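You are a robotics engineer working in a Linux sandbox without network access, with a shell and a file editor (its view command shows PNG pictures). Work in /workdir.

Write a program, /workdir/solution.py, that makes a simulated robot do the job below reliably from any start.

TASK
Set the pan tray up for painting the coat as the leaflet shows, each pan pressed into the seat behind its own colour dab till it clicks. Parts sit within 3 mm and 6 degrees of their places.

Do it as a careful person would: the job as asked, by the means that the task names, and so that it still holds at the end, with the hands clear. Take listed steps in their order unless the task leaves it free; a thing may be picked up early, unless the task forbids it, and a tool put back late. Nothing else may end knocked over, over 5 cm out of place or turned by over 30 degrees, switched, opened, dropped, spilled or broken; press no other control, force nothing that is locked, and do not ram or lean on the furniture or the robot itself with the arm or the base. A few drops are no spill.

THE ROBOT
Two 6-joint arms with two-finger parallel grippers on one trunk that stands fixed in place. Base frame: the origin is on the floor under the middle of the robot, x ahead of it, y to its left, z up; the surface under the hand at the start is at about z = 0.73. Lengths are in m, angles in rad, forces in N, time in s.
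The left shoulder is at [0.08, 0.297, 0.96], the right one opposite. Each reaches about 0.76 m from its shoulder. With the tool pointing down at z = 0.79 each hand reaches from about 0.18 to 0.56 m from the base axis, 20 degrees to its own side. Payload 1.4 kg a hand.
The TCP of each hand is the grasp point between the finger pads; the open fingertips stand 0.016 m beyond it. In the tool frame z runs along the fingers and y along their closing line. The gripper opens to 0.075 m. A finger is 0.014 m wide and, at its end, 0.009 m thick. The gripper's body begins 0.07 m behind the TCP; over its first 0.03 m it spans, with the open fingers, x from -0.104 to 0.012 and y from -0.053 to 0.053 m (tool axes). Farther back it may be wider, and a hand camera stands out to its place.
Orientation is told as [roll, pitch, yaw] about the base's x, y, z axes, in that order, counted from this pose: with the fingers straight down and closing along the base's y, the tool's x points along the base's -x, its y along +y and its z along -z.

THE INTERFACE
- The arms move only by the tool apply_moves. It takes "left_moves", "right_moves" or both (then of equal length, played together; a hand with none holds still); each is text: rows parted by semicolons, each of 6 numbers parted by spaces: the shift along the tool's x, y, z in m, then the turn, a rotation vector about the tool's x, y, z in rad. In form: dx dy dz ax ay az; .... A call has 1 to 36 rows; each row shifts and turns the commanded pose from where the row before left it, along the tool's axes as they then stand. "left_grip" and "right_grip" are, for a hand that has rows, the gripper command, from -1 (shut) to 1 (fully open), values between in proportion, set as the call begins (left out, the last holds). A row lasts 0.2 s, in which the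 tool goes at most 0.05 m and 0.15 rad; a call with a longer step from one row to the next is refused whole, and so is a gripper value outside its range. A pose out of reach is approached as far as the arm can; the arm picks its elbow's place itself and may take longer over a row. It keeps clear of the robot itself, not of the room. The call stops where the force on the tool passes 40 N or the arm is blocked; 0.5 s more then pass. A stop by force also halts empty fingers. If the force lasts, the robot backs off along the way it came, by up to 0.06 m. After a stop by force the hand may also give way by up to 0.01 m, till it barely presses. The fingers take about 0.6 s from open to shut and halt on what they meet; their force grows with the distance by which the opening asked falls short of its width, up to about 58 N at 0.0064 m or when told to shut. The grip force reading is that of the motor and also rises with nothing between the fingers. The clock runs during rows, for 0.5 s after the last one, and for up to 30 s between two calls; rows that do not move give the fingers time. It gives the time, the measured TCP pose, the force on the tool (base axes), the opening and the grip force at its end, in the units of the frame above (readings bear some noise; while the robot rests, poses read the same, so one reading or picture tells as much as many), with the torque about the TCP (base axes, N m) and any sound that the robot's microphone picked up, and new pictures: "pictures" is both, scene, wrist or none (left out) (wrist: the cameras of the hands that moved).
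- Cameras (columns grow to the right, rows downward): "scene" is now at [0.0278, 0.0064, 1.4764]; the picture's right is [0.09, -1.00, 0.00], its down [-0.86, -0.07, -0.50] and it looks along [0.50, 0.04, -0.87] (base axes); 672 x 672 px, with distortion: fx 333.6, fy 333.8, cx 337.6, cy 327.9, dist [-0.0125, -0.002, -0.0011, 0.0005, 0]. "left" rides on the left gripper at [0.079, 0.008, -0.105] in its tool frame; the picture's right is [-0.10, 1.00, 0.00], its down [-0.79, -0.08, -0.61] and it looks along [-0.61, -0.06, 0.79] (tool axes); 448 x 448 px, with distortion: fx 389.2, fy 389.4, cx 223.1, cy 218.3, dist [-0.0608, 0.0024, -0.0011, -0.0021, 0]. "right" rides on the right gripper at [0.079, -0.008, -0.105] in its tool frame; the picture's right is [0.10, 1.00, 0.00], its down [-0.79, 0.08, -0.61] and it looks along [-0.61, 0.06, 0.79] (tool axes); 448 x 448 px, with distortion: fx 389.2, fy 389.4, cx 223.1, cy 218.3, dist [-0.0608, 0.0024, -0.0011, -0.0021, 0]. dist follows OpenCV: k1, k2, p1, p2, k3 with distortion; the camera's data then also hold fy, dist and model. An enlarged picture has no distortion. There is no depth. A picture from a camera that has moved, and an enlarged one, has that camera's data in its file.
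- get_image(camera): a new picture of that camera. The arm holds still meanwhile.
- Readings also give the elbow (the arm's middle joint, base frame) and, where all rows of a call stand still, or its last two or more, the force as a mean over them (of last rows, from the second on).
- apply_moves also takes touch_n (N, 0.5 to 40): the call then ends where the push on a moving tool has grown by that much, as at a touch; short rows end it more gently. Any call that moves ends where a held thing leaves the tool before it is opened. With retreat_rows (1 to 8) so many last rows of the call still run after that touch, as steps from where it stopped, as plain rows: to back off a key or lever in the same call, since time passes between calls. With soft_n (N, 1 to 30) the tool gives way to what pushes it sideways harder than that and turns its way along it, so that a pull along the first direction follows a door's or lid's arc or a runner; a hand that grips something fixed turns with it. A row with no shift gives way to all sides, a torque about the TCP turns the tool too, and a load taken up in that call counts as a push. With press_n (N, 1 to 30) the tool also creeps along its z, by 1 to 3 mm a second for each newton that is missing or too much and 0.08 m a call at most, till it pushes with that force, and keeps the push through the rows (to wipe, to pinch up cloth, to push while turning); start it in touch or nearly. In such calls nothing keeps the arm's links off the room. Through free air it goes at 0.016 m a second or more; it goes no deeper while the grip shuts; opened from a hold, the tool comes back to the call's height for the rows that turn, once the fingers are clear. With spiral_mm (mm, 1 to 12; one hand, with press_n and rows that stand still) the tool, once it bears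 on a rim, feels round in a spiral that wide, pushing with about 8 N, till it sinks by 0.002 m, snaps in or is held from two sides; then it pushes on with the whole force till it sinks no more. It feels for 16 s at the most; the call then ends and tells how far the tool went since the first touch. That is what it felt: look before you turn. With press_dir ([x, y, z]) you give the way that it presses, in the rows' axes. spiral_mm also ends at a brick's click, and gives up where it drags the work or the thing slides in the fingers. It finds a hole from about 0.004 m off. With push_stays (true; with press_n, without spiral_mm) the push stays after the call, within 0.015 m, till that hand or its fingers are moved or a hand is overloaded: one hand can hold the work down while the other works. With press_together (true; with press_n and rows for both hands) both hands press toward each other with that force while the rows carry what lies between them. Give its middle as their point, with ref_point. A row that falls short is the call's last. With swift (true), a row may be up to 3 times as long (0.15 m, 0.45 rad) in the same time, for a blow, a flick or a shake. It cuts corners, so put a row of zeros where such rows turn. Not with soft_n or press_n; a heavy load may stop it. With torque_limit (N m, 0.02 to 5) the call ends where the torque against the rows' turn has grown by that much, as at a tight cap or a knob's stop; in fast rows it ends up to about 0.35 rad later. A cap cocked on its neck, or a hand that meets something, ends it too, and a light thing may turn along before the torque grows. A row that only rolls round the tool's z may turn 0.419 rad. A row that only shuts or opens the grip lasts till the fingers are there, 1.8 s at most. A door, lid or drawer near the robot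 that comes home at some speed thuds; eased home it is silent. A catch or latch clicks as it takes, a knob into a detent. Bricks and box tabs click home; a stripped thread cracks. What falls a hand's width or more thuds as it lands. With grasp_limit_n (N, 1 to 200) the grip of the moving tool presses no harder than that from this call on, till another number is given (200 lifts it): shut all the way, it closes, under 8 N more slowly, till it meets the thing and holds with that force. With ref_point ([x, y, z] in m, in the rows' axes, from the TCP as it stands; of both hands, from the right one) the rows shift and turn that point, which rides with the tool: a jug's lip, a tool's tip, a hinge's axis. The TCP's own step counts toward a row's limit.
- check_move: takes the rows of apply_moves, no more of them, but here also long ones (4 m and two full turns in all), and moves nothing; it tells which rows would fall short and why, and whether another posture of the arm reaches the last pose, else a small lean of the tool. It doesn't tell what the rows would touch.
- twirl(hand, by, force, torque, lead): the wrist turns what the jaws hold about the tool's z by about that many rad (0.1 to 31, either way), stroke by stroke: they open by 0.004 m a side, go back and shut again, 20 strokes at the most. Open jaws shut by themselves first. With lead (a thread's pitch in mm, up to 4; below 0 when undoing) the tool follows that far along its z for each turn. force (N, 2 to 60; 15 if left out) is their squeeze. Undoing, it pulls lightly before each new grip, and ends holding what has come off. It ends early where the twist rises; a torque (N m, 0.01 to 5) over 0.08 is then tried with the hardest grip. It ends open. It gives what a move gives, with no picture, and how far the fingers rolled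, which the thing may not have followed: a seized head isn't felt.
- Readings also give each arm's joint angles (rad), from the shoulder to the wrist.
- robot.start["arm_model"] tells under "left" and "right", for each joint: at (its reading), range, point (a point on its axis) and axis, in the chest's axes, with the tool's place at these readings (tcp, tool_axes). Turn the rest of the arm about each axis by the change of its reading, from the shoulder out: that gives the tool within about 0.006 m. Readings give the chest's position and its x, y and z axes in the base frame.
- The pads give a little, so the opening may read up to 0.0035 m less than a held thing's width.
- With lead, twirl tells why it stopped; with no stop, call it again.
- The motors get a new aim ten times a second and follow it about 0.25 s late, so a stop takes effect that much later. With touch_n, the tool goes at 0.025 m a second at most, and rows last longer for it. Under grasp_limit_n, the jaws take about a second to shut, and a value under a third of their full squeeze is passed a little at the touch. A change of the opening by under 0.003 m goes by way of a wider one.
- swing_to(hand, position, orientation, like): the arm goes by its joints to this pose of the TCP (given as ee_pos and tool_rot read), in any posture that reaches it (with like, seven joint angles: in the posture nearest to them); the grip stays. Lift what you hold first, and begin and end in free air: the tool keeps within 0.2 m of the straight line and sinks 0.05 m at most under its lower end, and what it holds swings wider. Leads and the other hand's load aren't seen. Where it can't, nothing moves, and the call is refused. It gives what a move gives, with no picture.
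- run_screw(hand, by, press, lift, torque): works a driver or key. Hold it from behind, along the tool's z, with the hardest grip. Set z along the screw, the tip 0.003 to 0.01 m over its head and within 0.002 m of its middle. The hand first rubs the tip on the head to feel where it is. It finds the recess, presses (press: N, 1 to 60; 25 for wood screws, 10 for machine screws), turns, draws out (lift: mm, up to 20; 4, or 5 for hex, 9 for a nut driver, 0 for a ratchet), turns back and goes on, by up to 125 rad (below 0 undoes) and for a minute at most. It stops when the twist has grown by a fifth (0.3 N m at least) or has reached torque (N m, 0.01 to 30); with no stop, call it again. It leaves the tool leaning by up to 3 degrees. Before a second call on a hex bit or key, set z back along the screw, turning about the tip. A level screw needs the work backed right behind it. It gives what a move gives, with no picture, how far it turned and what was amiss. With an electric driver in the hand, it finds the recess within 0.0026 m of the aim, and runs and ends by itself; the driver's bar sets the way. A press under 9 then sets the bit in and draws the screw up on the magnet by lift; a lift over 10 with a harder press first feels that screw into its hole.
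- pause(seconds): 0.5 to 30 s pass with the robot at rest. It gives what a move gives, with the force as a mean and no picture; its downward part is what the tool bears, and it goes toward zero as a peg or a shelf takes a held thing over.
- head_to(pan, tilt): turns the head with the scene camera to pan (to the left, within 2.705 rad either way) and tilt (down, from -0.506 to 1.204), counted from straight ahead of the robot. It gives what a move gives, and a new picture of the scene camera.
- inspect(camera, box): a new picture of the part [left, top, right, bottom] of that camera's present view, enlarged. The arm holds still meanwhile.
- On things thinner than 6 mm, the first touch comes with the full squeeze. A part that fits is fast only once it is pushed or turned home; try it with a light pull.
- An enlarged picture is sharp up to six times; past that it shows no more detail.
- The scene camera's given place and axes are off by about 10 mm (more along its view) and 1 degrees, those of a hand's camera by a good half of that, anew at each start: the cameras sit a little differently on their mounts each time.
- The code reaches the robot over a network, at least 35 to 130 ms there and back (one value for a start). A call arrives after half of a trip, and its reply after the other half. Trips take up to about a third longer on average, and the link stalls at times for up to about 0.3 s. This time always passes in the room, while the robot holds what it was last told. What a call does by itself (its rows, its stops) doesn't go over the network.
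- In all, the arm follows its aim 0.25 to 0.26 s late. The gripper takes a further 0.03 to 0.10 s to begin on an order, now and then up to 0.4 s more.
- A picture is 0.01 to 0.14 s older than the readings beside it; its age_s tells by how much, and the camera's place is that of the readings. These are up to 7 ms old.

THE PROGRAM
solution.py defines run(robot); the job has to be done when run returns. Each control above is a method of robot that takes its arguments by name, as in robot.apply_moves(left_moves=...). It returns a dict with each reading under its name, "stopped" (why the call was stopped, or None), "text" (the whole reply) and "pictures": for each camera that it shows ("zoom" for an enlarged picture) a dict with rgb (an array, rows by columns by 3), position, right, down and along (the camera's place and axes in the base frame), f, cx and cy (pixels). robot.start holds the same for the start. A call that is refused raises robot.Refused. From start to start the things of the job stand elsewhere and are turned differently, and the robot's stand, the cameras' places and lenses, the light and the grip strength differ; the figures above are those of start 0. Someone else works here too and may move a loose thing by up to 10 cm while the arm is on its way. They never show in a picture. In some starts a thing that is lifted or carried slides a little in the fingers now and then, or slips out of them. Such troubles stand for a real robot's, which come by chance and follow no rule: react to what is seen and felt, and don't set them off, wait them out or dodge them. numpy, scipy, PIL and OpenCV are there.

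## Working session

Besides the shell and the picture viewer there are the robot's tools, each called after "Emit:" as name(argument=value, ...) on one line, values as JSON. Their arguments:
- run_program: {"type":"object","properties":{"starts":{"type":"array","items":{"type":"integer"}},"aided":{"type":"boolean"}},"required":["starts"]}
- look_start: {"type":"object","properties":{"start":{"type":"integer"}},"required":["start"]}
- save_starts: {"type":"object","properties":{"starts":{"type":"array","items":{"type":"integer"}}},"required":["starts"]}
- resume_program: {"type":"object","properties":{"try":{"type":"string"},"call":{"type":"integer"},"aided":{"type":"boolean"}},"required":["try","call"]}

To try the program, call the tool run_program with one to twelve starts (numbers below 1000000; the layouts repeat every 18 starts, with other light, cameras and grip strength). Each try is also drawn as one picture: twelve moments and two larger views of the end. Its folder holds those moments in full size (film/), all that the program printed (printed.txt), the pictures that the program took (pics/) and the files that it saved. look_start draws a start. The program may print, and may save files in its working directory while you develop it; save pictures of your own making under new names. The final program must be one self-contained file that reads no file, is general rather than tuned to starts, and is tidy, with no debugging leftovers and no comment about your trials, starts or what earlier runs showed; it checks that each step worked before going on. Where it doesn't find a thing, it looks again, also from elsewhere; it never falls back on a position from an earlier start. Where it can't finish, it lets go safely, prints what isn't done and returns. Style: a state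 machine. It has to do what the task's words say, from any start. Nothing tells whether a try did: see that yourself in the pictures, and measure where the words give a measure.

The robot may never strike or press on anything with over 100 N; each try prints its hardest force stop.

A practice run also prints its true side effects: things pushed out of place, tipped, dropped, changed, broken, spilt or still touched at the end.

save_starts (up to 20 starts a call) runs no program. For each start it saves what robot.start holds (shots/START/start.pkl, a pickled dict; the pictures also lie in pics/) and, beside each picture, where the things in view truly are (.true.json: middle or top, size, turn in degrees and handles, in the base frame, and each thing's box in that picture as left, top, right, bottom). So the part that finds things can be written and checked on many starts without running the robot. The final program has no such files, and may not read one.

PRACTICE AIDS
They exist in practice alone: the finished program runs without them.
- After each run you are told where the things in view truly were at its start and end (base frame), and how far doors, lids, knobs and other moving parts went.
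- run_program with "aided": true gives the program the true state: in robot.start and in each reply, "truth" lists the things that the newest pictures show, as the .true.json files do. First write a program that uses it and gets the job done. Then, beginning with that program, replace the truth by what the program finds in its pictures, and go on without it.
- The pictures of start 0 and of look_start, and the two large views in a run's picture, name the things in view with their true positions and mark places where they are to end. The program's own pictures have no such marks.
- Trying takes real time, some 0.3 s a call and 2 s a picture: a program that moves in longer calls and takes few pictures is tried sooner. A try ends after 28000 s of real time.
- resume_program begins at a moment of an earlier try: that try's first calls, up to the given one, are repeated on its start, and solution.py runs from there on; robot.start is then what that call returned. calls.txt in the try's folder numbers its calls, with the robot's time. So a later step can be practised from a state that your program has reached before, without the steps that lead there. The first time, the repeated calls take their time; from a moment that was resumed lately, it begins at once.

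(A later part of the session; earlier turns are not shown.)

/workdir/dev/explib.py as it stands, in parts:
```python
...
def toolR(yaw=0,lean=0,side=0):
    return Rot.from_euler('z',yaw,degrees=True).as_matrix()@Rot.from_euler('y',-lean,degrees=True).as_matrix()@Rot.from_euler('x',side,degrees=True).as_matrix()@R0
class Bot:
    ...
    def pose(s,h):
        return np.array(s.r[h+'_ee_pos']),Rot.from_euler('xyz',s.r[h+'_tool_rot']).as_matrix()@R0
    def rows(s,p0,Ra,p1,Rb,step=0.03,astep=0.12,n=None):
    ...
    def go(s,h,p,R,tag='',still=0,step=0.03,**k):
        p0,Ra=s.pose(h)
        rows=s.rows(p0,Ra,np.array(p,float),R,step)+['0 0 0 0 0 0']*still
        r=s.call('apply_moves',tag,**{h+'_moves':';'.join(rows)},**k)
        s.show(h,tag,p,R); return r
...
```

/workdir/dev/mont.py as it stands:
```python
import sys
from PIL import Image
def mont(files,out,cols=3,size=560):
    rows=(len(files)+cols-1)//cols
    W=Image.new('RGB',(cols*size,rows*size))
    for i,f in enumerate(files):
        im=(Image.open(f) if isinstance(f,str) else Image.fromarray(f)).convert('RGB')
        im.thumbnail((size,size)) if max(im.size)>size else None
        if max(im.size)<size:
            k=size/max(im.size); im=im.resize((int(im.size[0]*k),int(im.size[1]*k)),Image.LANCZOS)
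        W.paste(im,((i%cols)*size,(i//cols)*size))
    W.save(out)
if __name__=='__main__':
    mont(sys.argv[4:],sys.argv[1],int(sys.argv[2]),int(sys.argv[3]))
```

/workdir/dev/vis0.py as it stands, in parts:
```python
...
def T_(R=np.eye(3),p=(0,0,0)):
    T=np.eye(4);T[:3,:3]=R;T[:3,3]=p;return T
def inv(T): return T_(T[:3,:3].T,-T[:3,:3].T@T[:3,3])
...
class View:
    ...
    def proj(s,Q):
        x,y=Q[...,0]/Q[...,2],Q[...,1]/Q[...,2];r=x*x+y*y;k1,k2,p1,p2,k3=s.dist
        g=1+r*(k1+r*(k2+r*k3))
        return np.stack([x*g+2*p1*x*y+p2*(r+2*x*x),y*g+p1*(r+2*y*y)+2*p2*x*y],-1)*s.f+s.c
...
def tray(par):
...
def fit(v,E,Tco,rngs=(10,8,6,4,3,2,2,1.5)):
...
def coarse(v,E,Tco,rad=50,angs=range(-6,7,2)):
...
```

View /tmp/a.png

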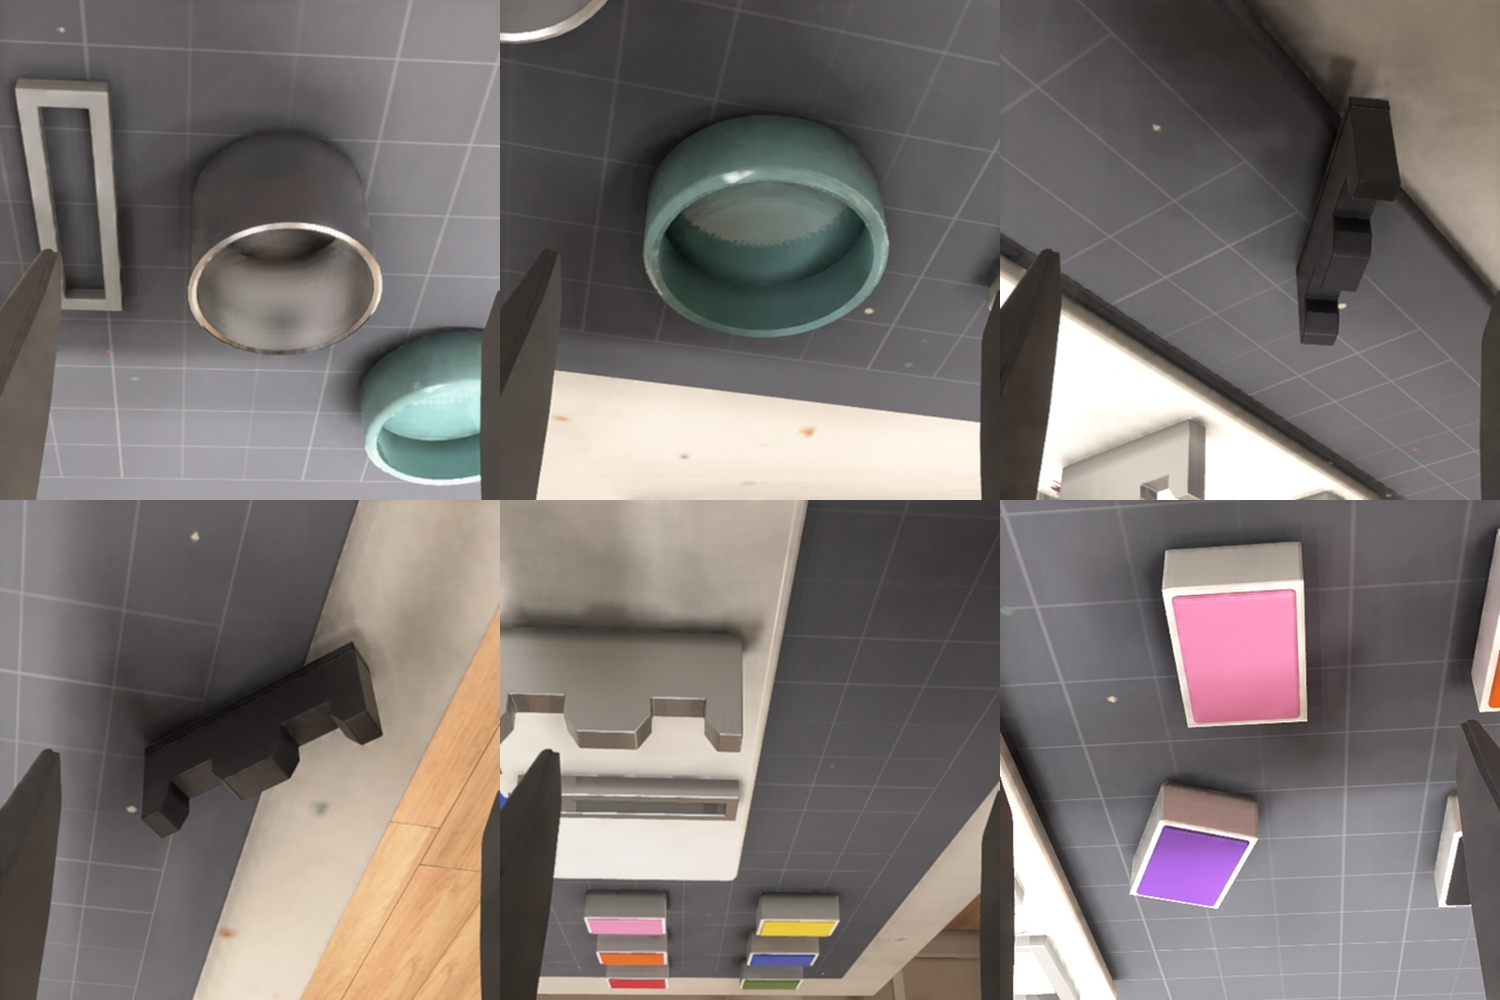

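```bash
cd /workdir/dev && cat > cal1.py <<'EOF'
from vis0 import *
from mont import mont
R0=np.diag([-1.,1,-1])
par={'zf': 8.0, 'zs': 11.44, 'xb': 67.5, 'xf': 3.5, 'y0': 110.0, 'pitch': 37.0, 'hx': 17.28, 'hy': 12.44, 'ox': 21.03, 'oy': 17.08, 'r1x': 67.35, 'r2x': 7.36, 'r3x': -60.64, 'ry': -96.1, 'ry3': -96.09, 'ri': 19.43, 'ro': 22.98, 'Ri': 26.43, 'Ro': 29.97, 'zr': 12.72, 'sx': -64.76, 'sy': 54.21, 'shx': 27.54, 'shy': 4.7, 'sox': 30.56, 'soy': 8.03, 'zsl': 13.57}
E,G=tray(par);Tw=T_(p=[0.45,0.03,0.738])
np.set_printoptions(suppress=True,linewidth=200)
def tips(rgb):
    g=cv2.GaussianBlur(rgb.astype(np.float32),(0,0),.6).mean(2)
if __name__=='__main__':
  out=[]
  for run in ('003','006'):
    log=pickle.load(open(f'../runs/{run}_start0/log.pkl','rb'))
    for i,(n,k,r,t) in enumerate(log):
        for h in ('left','right'):
            if h in r.get('pictures',{}) and i:
                v=View(r['pictures'][h])
                try: T=coarse(v,E,inv(v.T)@Tw);T,a,b=fit(v,E,T)
                except Exception as e: continue
                if a<120: continue
                Tt=T_(Rot.from_euler('xyz',r[h+'_tool_rot']).as_matrix()@R0,r[h+'_ee_pos'])
                M=inv(Tt)@v.T
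                Tc=Tw@inv(T);Ttrue=Tc@inv(M)
                out.append((run,i,t,h,Tc,Tt,M,r[h+'_joint angles']))
                print(run,i,t,h,int(a),b,'tcp',np.round(Ttrue[:3,3],4),'d',np.round((Ttrue[:3,3]-Tt[:3,3])*1000,1),np.round(Rot.from_matrix(Ttrue[:3,:3]@Tt[:3,:3].T).as_rotvec(degrees=True),2),np.round(M[:3,3],4))
  pickle.dump(out,open('cal1.pkl','wb'))
  ims=[]
  for s in (0,1,2,3):
    d=pickle.load(open(f'../shots/{s}/start.pkl','rb'))
    for h in ('left','right'): ims.append(cv2.resize(d['pictures'][h]['rgb'][130:250,80:380],None,fx=2.5,fy=2.5))
  cv2.imwrite('/tmp/a.png',np.vstack([np.hstack(ims[i:i+2]) for i in range(0,8,2)])[...,::-1])
EOF
python3 cal1.py
```

```text
003 9 a left 620 774 tcp [0.4215 0.0643 0.856 ] d [-0.6  3.  -5.2] [-1.1  -1.31  1.5 ] [ 0.0779  0.0067 -0.1044]
003 13 a2 left 593 760 tcp [0.4213 0.064  0.8552] d [-0.2  3.9 -5. ] [-1.2  -1.15  1.62] [ 0.0785  0.0072 -0.1041]
003 51 view left 508 755 tcp [0.4003 0.0656 0.818 ] d [-0.6  3.9 -5.9] [-0.78 -1.03  1.59] [ 0.0785  0.0069 -0.1045]
003 53 view left 544 621 tcp [0.4457 0.0808 0.8262] d [-1.3  2.7 -3.7] [-1.33 -0.98  1.21] [ 0.0788  0.0069 -0.1042]
003 55 view left 349 386 tcp [0.4817 0.0444 0.832 ] d [-0.5  4.7 -2.2] [-1.71 -0.79  1.15] [ 0.0786  0.0069 -0.1041]
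003 57 view left 539 641 tcp [0.4412 0.034  0.8545] d [ 0.6  1.9 -6.2] [-1.21 -1.23  1.65] [ 0.078   0.0082 -0.1045]
003 59 view left 397 458 tcp [0.4345 0.1009 0.8512] d [-2.8  3.2 -3.8] [-0.95 -1.35  1.23] [ 0.0795  0.0065 -0.1046]
003 61 view left 584 707 tcp [0.4122 0.0794 0.8812] d [-0.5  4.8 -6.7] [-0.57 -1.61  1.65] [ 0.0788  0.0065 -0.1045]
003 63 showhand left 394 478 tcp [0.3473 0.0482 0.9114] d [-1.4 -0.8 -6.7] [-1.07 -0.98  1.7 ] [ 0.0782  0.0089 -0.1042]
003 64 look right 656 825 tcp [ 0.3535 -0.1811  0.8774] d [ 2.3 -7.9 -4.6] [ 1.64  3.15 -1.9 ] [ 0.0796 -0.0082 -0.1043]
003 66 showhand left 693 854 tcp [0.3471 0.0512 0.914 ] d [-1.8  2.4 -5.3] [-1.13 -1.15  1.33] [ 0.078   0.0068 -0.1041]
006 15 brush right 303 894 tcp [ 0.375  -0.2013  0.8011] d [  2.   18.3 -17.3] [ 2.25 -0.91 -1.93] [ 0.0791 -0.0083 -0.1039]
006 17 rest right 217 860 tcp [ 0.2935 -0.0809  0.7931] d [ 15.2 -19.8  -6.4] [-0.49  0.31 -3.96] [ 0.0792 -0.0079 -0.104 ]
006 21 fixedrest right 274 382 tcp [ 0.3598 -0.0232  0.8028] d [  2.8 -13.   -6.7] [ 0.1   3.68 -1.22] [ 0.0795 -0.0079 -0.1041]
006 27 over left 275 547 tcp [0.3918 0.1317 0.7802] d [-0.6  3.2 -4.9] [-0.73 -1.32  1.48] [ 0.0784  0.0066 -0.1044]
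006 28 touch left 164 513 tcp [0.3925 0.1376 0.7637] d [-2.4  9.6 -1.8] [-1.63 -0.14  0.68] [ 0.0782  0.0067 -0.1045]
006 29 still left 197 507 tcp [0.3949 0.133  0.7602] d [-0.1  4.7 -5.2] [-0.98 -1.21  1.43] [ 0.0783  0.0067 -0.1044]
006 31 over left 392 563 tcp [0.3918 0.1325 0.7847] d [-0.3  3.9 -2.9] [-1.43 -0.95  1.41] [ 0.0783  0.0068 -0.1041]
006 32 touch left 286 547 tcp [0.393  0.1316 0.7618] d [ 0.5  4.2 -2.9] [-1.54 -1.05  1.22] [ 0.0787  0.0066 -0.1043]
006 33 still left 254 560 tcp [0.3875 0.1293 0.765 ] d [-5.   1.9  0.4] [-0.84 -0.65  2.58] [ 0.0787  0.0066 -0.1043]
006 35 over left 436 566 tcp [0.3852 0.1337 0.7847] d [-0.3  4.2 -1.1] [-1.78 -0.91  1.  ] [ 0.0787  0.0069 -0.1038]
006 36 touch left 359 558 tcp [0.3861 0.1324 0.7622] d [-0.1  4.1 -0.7] [-1.85 -1.03  1.06] [ 0.0785  0.0071 -0.1036]
006 37 still left 360 558 tcp [0.3861 0.1324 0.7621] d [-0.2  3.9 -1. ] [-1.82 -0.99  1.04] [ 0.0784  0.0069 -0.1037]
006 41 touch left 309 504 tcp [ 0.3914 -0.0668  0.7813] d [-1.5  3.4 -6. ] [-1.19 -0.75  1.41] [ 0.0783  0.0065 -0.1042]
006 43 pull left 296 564 tcp [ 0.3402 -0.0659  0.7786] d [-1.   3.5 -6. ] [-1.25 -0.58  1.49] [ 0.0786  0.0068 -0.1043]
```

View /tmp/a.png

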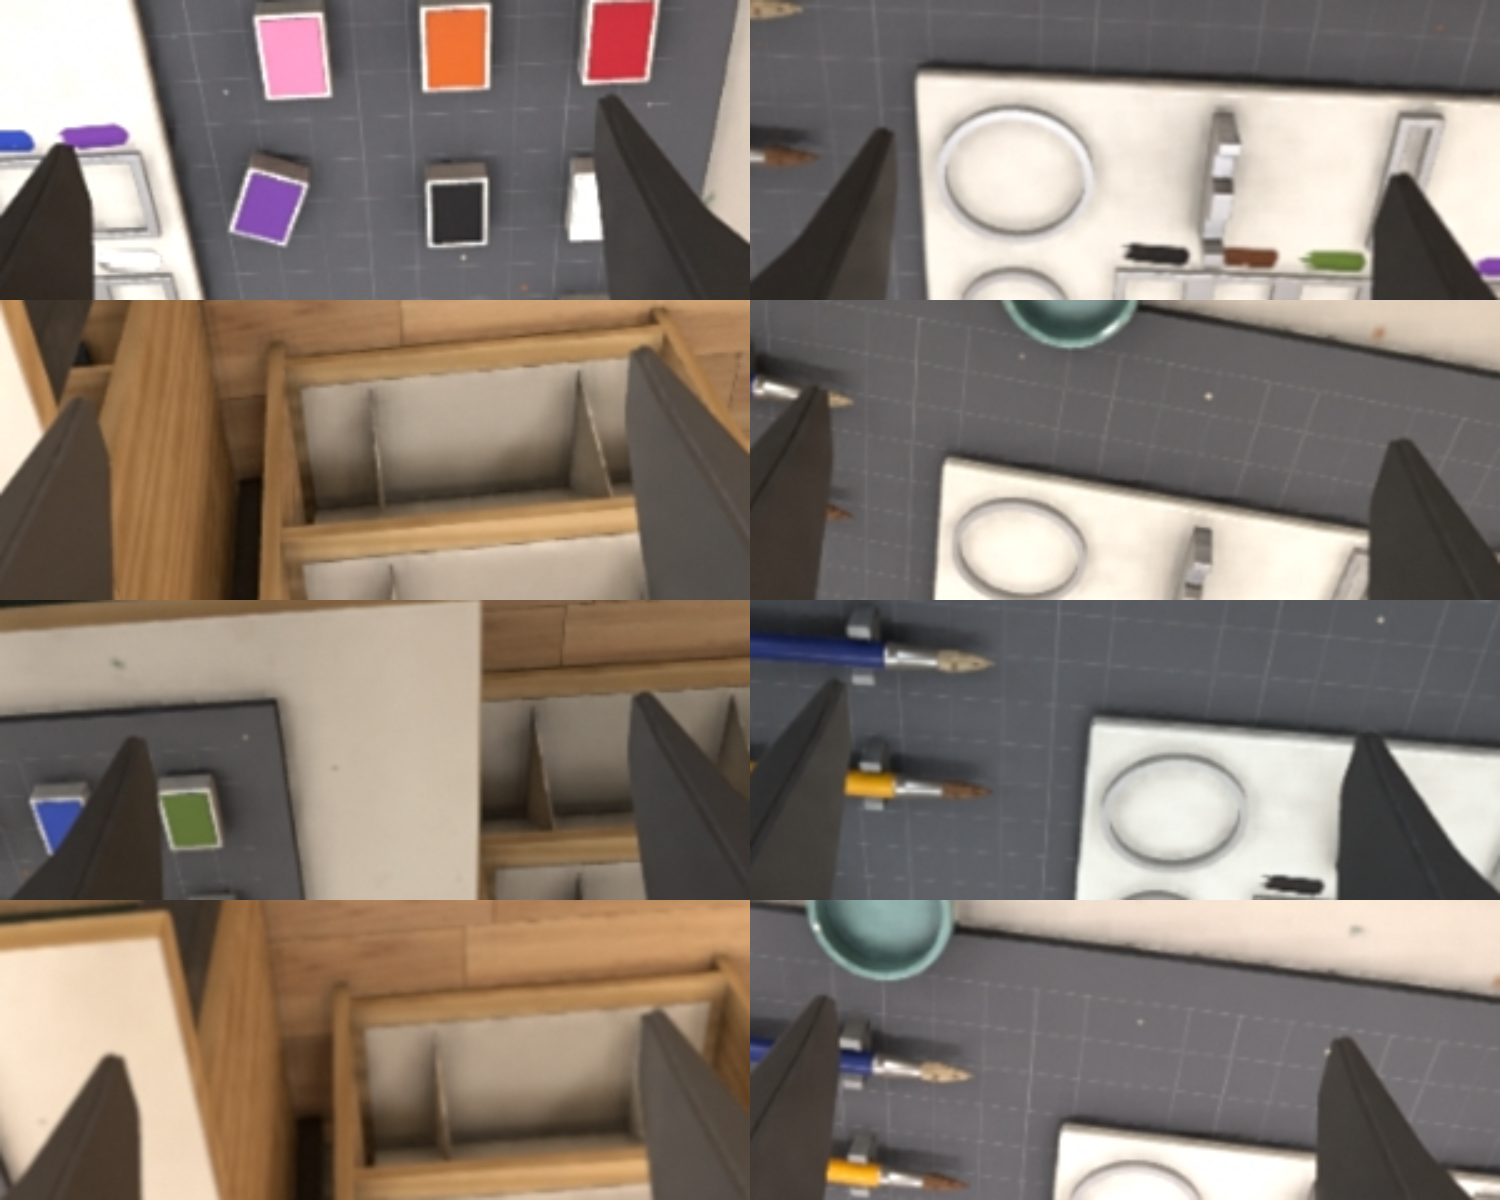

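```bash
cd /workdir/dev && cat > cal2.py <<'EOF'
from cal1 import *
out=pickle.load(open('cal1.pkl','rb'));O={(o[0],o[1],o[3]):o for o in out}
log=pickle.load(open('../runs/003_start0/log.pkl','rb'))
Tr=O['003',64,'right'][4]
def ortho(v,Tcam,Ttool,fn,ext,res=0.00025):
    a=np.arange(ext[0],ext[1],res);b=np.arange(ext[2],ext[3],res);A,B=np.meshgrid(a,b)
    uv=v.proj(app(inv(Tcam)@Ttool,fn(A,B).reshape(-1,3))).reshape(*A.shape,2).astype(np.float32)
    im=cv2.remap(v.rgb,uv[...,0],uv[...,1],cv2.INTER_CUBIC);im=np.uint8(255*(im/255.)**.6).copy()
    for x in np.arange(np.ceil(ext[0]*100),ext[1]*100): cv2.line(im,(int((x/100-ext[0])/res),0),(int((x/100-ext[0])/res),9999),(255,0,0) if x==0 else (0,160,255),1)
    for x in np.arange(np.ceil(ext[2]*100),ext[3]*100): cv2.line(im,(0,int((x/100-ext[2])/res)),(9999,int((x/100-ext[2])/res)),(255,0,0) if x==0 else (0,160,255),1)
    return im
o=O['003',66,'left'];Tt=o[4]@inv(o[6])
a=ortho(View(log[67][2]['pictures']['zoom']),Tr,Tt,lambda A,B:np.stack([A,0*A,B],-1),(-.1,.05,-.11,.03))
o=O['003',63,'left'];Tt=o[4]@inv(o[6])
b=ortho(View(log[65][2]['pictures']['zoom']),Tr,Tt,lambda A,B:np.stack([0*A,A,B],-1),(-.09,.09,-.11,.03))
o=O['003',55,'left']
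c=ortho(View(log[55][2]['pictures']['left']),o[6],np.eye(4),lambda A,B:np.stack([0*A+.005,A,B],-1),(-.09,.09,-.11,.03))
d=ortho(View(log[66][2]['pictures']['left']),o[6],np.eye(4),lambda A,B:np.stack([0*A+.005,A,B],-1),(-.075,.075,-.11,.03))
cv2.imwrite('/tmp/a.png',np.vstack([np.hstack([a,b])[:,:1320],np.hstack([d,c])[:,:1320]])[...,::-1])
EOF
python3 cal2.py
```

```text
(no output)
```

View /tmp/a.png

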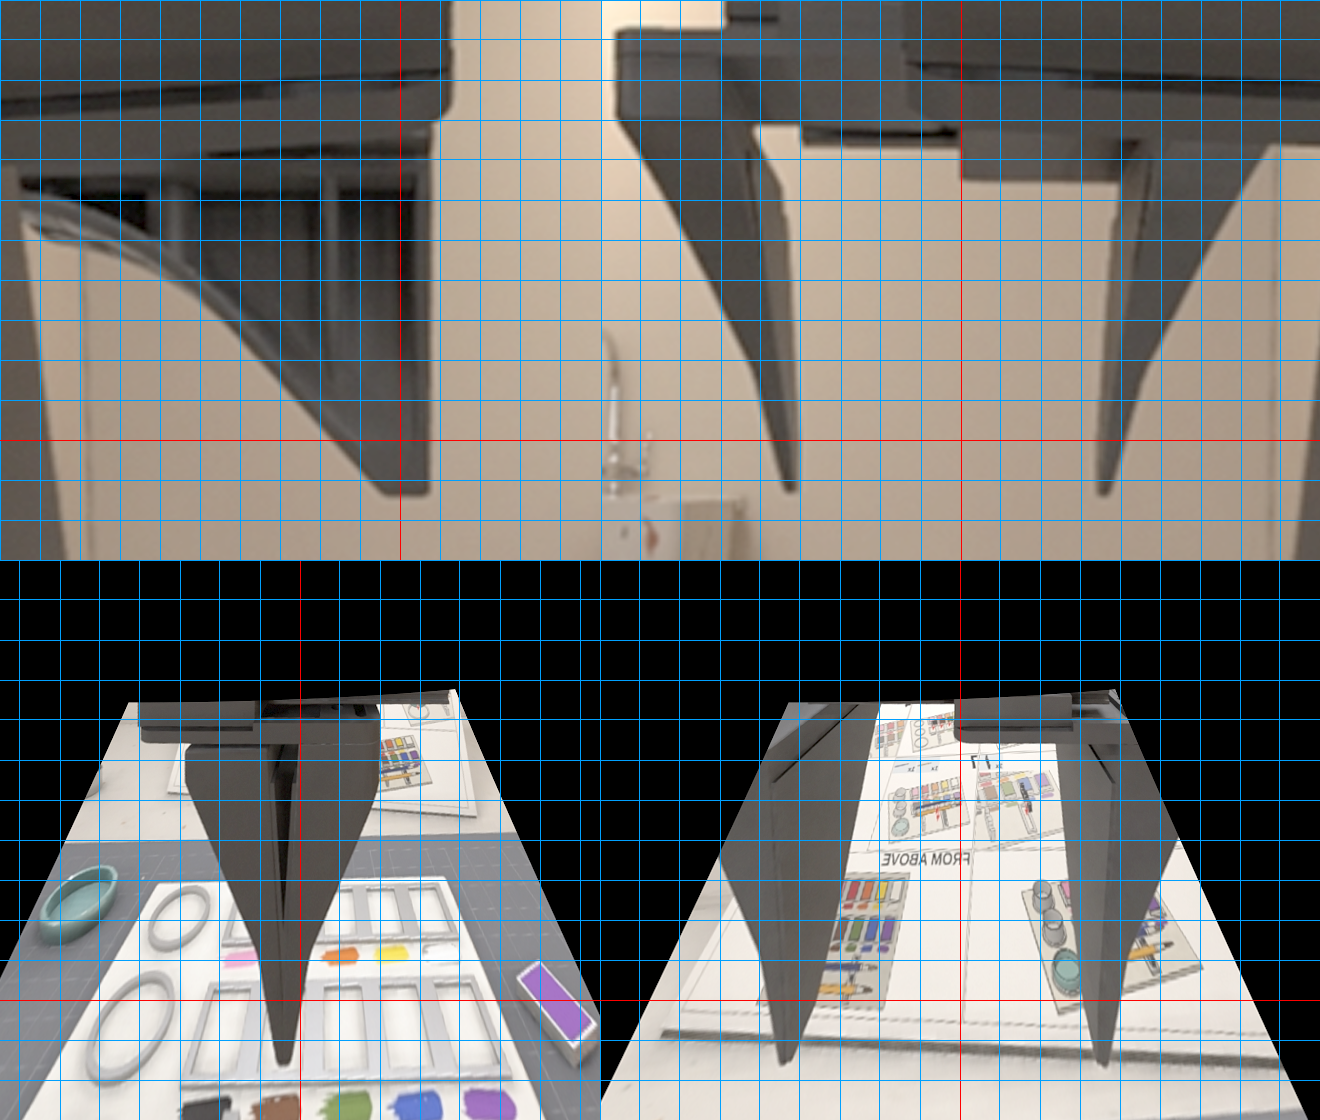

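```bash
cd /workdir/dev && cat > e4.py <<'EOF'
import re
def run(robot):
    b=Bot(robot)
    t0=time.time()
    b.go('left',[0.22,0.45,0.98],toolR(),'park')
    b.go('right',[0.36,-0.25,0.90],toolR(),'park')
    p0,Ra=b.pose('right');res=[]
    for y in (-0.42,-0.3,-0.15,0.0):
      for z in (0.76,0.80,0.85):
        for yaw in (-90,-45,0,45,90,135):
          for lean in (-20,0,15,30):
            R=toolR(yaw,lean);mid=np.array([0.42,y,z]);end=np.array([0.14,y,z])
            t=b.robot.check_move(right_moves=';'.join(b.rows(p0,Ra,mid,R,n=4)+b.rows(mid,R,end,R,n=28)))['text']
            res.append((y,z,yaw,lean,t))
    for y in (-0.3,0.0):
        for yaw,lean in ((0,0),(0,30),(0,50),(90,0)):
            R=toolR(yaw,lean);mid=np.array([0.40,y,0.77]);
            for x0 in (0.40,0.48,0.56,0.64,0.72):
                a=np.array([x0,y,0.77]);end=a+[0.08,0,0]
                t=b.robot.check_move(right_moves=';'.join(b.rows(p0,Ra,a,R,n=4)+b.rows(a,R,end,R,n=32)))['text']
                if 'every' not in t: print(y,yaw,lean,x0,t[:400]);break
    print('real',time.time()-t0)
    pickle.dump(res,open('res.pkl','wb'))
EOF
cat explib.py e4.py > ../solution.py
```

```text
(no output)
```

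Emit:
run_program(starts=[12])

```text
start 12: the program ran to its end; ended at 19 s after 313 calls; force stops 0; side effects: none; picture: runs/007_start12/film.png
truly, at the start (base frame, m): steel dipper middle [0.459, -0.219, 0.753], turned -73.0 degrees; mixing dish middle [0.389, -0.334, 0.744], turned 60.0 degrees; black brush rest middle [0.258, -0.35, 0.742], turned -137.0 degrees; blue sable brush middle [0.226, -0.222, 0.751], turned 180.0 degrees; yellow sable brush middle [0.286, -0.222, 0.751], turned 180.0 degrees; olive green pan middle [0.22, 0.335, 0.745], turned -90.0 degrees; ultramarine blue pan middle [0.22, 0.277, 0.745], turned -90.0 degrees; lemon yellow pan middle [0.22, 0.219, 0.745], turned -90.0 degrees; crimson red pan middle [0.295, 0.335, 0.745], turned -90.0 degrees; chestnut orange pan middle [0.295, 0.277, 0.745], turned -90.0 degrees; rose pink pan middle [0.276, 0.231, 0.745], turned 47.0 degrees; white pan middle [0.37, 0.335, 0.745], turned -90.0 degrees; black pan middle [0.37, 0.277, 0.745], turned -90.0 degrees; violet pan middle [0.37, 0.219, 0.745], turned -90.0 degrees; umber brown pan middle [0.427, 0.315, 0.745], turned 135.0 degrees; pan tray middle [0.35, 0.03, 0.755], turned -90.0 degrees
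truly, at the end (base frame, m): steel dipper middle [0.459, -0.219, 0.753], turned -73.0 degrees; steel dipper middle [0.525, -0.299, 0.749], turned -179.0 degrees; mixing dish middle [0.389, -0.334, 0.744], turned 60.0 degrees; black brush rest middle [0.258, -0.35, 0.742], turned -137.0 degrees; blue sable brush middle [0.226, -0.222, 0.751], turned 180.0 degrees; yellow sable brush middle [0.286, -0.222, 0.751], turned 180.0 degrees; olive green pan middle [0.22, 0.335, 0.745], turned -90.0 degrees; ultramarine blue pan middle [0.22, 0.277, 0.745], turned -90.0 degrees; lemon yellow pan middle [0.22, 0.219, 0.745], turned -90.0 degrees; crimson red pan middle [0.295, 0.335, 0.745], turned -90.0 degrees; chestnut orange pan middle [0.295, 0.277, 0.745], turned -90.0 degrees; rose pink pan middle [0.276, 0.231, 0.745], turned 47.0 degrees; white pan middle [0.37, 0.335, 0.745], turned -90.0 degrees; black pan middle [0.37, 0.277, 0.745], turned -90.0 degrees; violet pan middle [0.37, 0.219, 0.745], turned -90.0 degrees; umber brown pan middle [0.427, 0.315, 0.745], turned 135.0 degrees
1 park t=2.0 left [0.2189 0.4519 0.9806] err [-1.1  1.9  0.6] [ 0.5  0.9 -0.4] F=[1.6, -1.3, -1.0] w=0.075 st=None
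2 park t=4.5 right [ 0.3616 -0.2508  0.9009] err [ 1.6 -0.8  0.9] [-0.  -0.2 -0.5] F=[-1.3, -0.2, 0.0] w=0.0749 st=None
-0.3 0 0 0.48 right hand would fall short: row 34 (row 34: the arm can't take that pose from this posture; short by 0.004 m and 0.0 rad; no clear posture reaches the last pose from here; it does with the tool turned by [0.192, -0.192, 0.0] rad about the base axes)
-0.3 0 30 0.64 right hand would fall short: row 21, 22, 23, 24, 25, 26, 27, 28, 29, 30, 31, 32, 33, 34, 35, 36 (row 21: the arm is stretched; short by 0.005 m and 0.0 rad; no clear posture reaches the last pose from here; it does with the tool turned by [0.0, -0.524, 0.0] rad about the base axes)
-0.3 0 50 0.72 right hand would fall short: row 19, 20, 21, 22, 23, 24, 25, 26, 27, 28, 29, 30, 31, 32, 33, 34, 35, 36 (row 19: the arm is stretched; short by 0.004 m and 0.0 rad; no clear posture reaches the last pose from here)
-0.3 90 0 0.56 right hand would fall short: row 19, 20, 21, 22, 23, 24, 25, 26, 27, 28, 29, 30, 31, 32, 33, 34, 35, 36 (row 19: the arm can't take that pose from this posture; short by 0.004 m and 0.0 rad; no clear posture reaches the last pose from here; it does with the tool turned by [0.0, -0.262, 0.0] rad about the base axes)
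0.0 0 0 0.4 right hand would fall short: row 30, 31, 32, 33, 34, 35, 36 (row 30: the arm can't take that pose from this posture; short by 0.004 m and 0.0 rad; no clear posture reaches the last pose from here; it does with the tool turned by [0.262, 0.0, 0.0] rad about the base axes)
0.0 0 30 0.56 right hand would fall short: row 17, 18, 19, 20, 21, 22, 23, 24, 25, 26, 27, 28, 29, 30, 31, 32, 33, 34, 35, 36 (row 17: the arm is stretched; short by 0.004 m and 0.0 rad; no clear posture reaches the last pose from here; it does with the tool turned by [0.332, -0.367, 0.192] rad about the base axes)
0.0 0 50 0.64 right hand would fall short: row 17, 18, 19, 20, 21, 22, 23, 24, 25, 26, 27, 28, 29, 30, 31, 32, 33, 34, 35, 36 (row 17: the arm is stretched; short by 0.004 m and 0.0 rad; no clear posture reaches the last pose from here)
0.0 90 0 0.4 right hand would fall short: row 35, 36 (row 35: the arm can't take that pose from this posture; short by 0.004 m and 0.0 rad; no clear posture reaches the last pose from here; it does with the tool turned by [0.0, -0.262, 0.0] rad about the base axes)
real 113.02792358398438
```

```bash
cd /workdir; d=$(ls -d runs/* | tail -1); cd dev; python3 - <<'EOF'
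import pickle,glob,re,collections
res=pickle.load(open(sorted(glob.glob('../runs/*'))[-1]+'/res.pkl','rb'))
why=collections.Counter()
tab={}
for y,z,yaw,lean,t in res:
    m=re.search(r'short: row ([\d, ]+) \(row \d+: ([^;]*);',t)
    if not m: tab[y,z,yaw,lean]='  ok ';continue
    rows=[int(a) for a in m[1].split(',')];why[m[2]]+=1
    k=[r for r in range(4,33) if r not in rows]
    tab[y,z,yaw,lean]=(f'{42-(max(k)-4):3d}' if k else '  X')+('b' if 'body' in m[2] else 'j')+('*' if 4 in rows else ' ')
print(why)
for y in (-0.42,-0.3,-0.15,0.0):
  for z in (0.76,0.80,0.85):
    print(y,z,' |'.join(''.join(tab[y,z,yaw,lean] for lean in (-20,0,15,30)) for yaw in (-90,-45,0,45,90,135)))
EOF
```

```text
Counter({"the arm would meet the robot's body": 223, 'joint 6 at its end (1 is at the shoulder)': 54, 'joint 4 at its end (1 is at the shoulder)': 11})
-0.42 0.76  23b  23b  23b  23b  | 15b  19b  27b  29b  | 16b  18b  30b  32b  | 21b  22b  23b  24b  | 23b  23b  30j  41j  |  Xj*  Xj*  Xj*  Xj*
-0.42 0.8  23b  23b  23b  23b  | 15b  15b  21b  29b  | 18b  18b  19b  32b  | 21b  22b  23b  24b  | 23b  23b  30j  41j  |  Xj*  Xj*  Xj*  Xj*
-0.42 0.85  22b  21b  22b  22b  | 15b  18b  22b  22b  | 18b  18b  18b  18b  | 21b  21b  21b  22b  | 23b  22b  29j  41j  |  Xj*  Xj*  Xj*  Xj*
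-0.3 0.76  23b  23b  23b  23b  | 21b  22b  27b  29b  | 16b  21b  30b  32b  | 21b  22b  26b  27b  | 23b  23b  23b  23b  | 28j*  Xj*  Xj*  Xj*
-0.3 0.8  23b  23b  23b  23b  | 21b  22b  23b  29b  | 18b  22b  24b  32b  | 21b  22b  23b  27b  | 23b  23b  23b  23b  | 29j*  Xj*  Xj*  Xj*
-0.3 0.85  23b  22b  22b  22b  | 21b  21b  21b  22b  | 19b  23b  26b  26b  | 21b  21b  21b  22b  | 23b  22b  22b  22b  | 27j*  Xj*  Xj*  Xj*
-0.15 0.76  23b  25j  35j   Xj* | 21b  22b  28b  29b  | 17b  18b  30b  32b  | 21b  22b  26b  27b  | 23b  23b  23b  23b  | 29b  28b  27b  26j*
-0.15 0.8  23b  25j  35j   Xj* | 21b  22b  23b  29b  | 18b  18b  19b  32b  | 21b  22b  23b  27b  | 23b  23b  23b  23b  | 29b  28b  26b  24j*
-0.15 0.85  23b  25j  35j   Xj* | 21b  21b  21b  22b  | 18j* 18b  18b  18b  | 21j* 21b  21b  22b  | 23b  22b  22b  22b  | 27b  23b  22b  22j*
0.0 0.76   Xj*  Xj*  Xj*  Xj* | 21b  22b  28b  29b  | 17j* 18b  30b  32b  | 21j* 22b  26b  28b  | 24j* 24b  24b  24b  | 29b  28b  27b  26b 
0.0 0.8   Xj*  Xj*  Xj*  Xj* | 21b  22b  23b  29b  | 18j* 18b  20b  32b  | 21j* 22b  23b  28b  | 24j* 24b  23b  23b  | 29b  28b  26b  24b 
0.0 0.85   Xj*  Xj*  Xj*  Xj* | 21b  21b  22b  22b  | 18j* 18b  18b  19b  | 21j* 21b  22b  22b  | 23j* 22b  22b  23b  | 28b  23b  23b  22b 
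```

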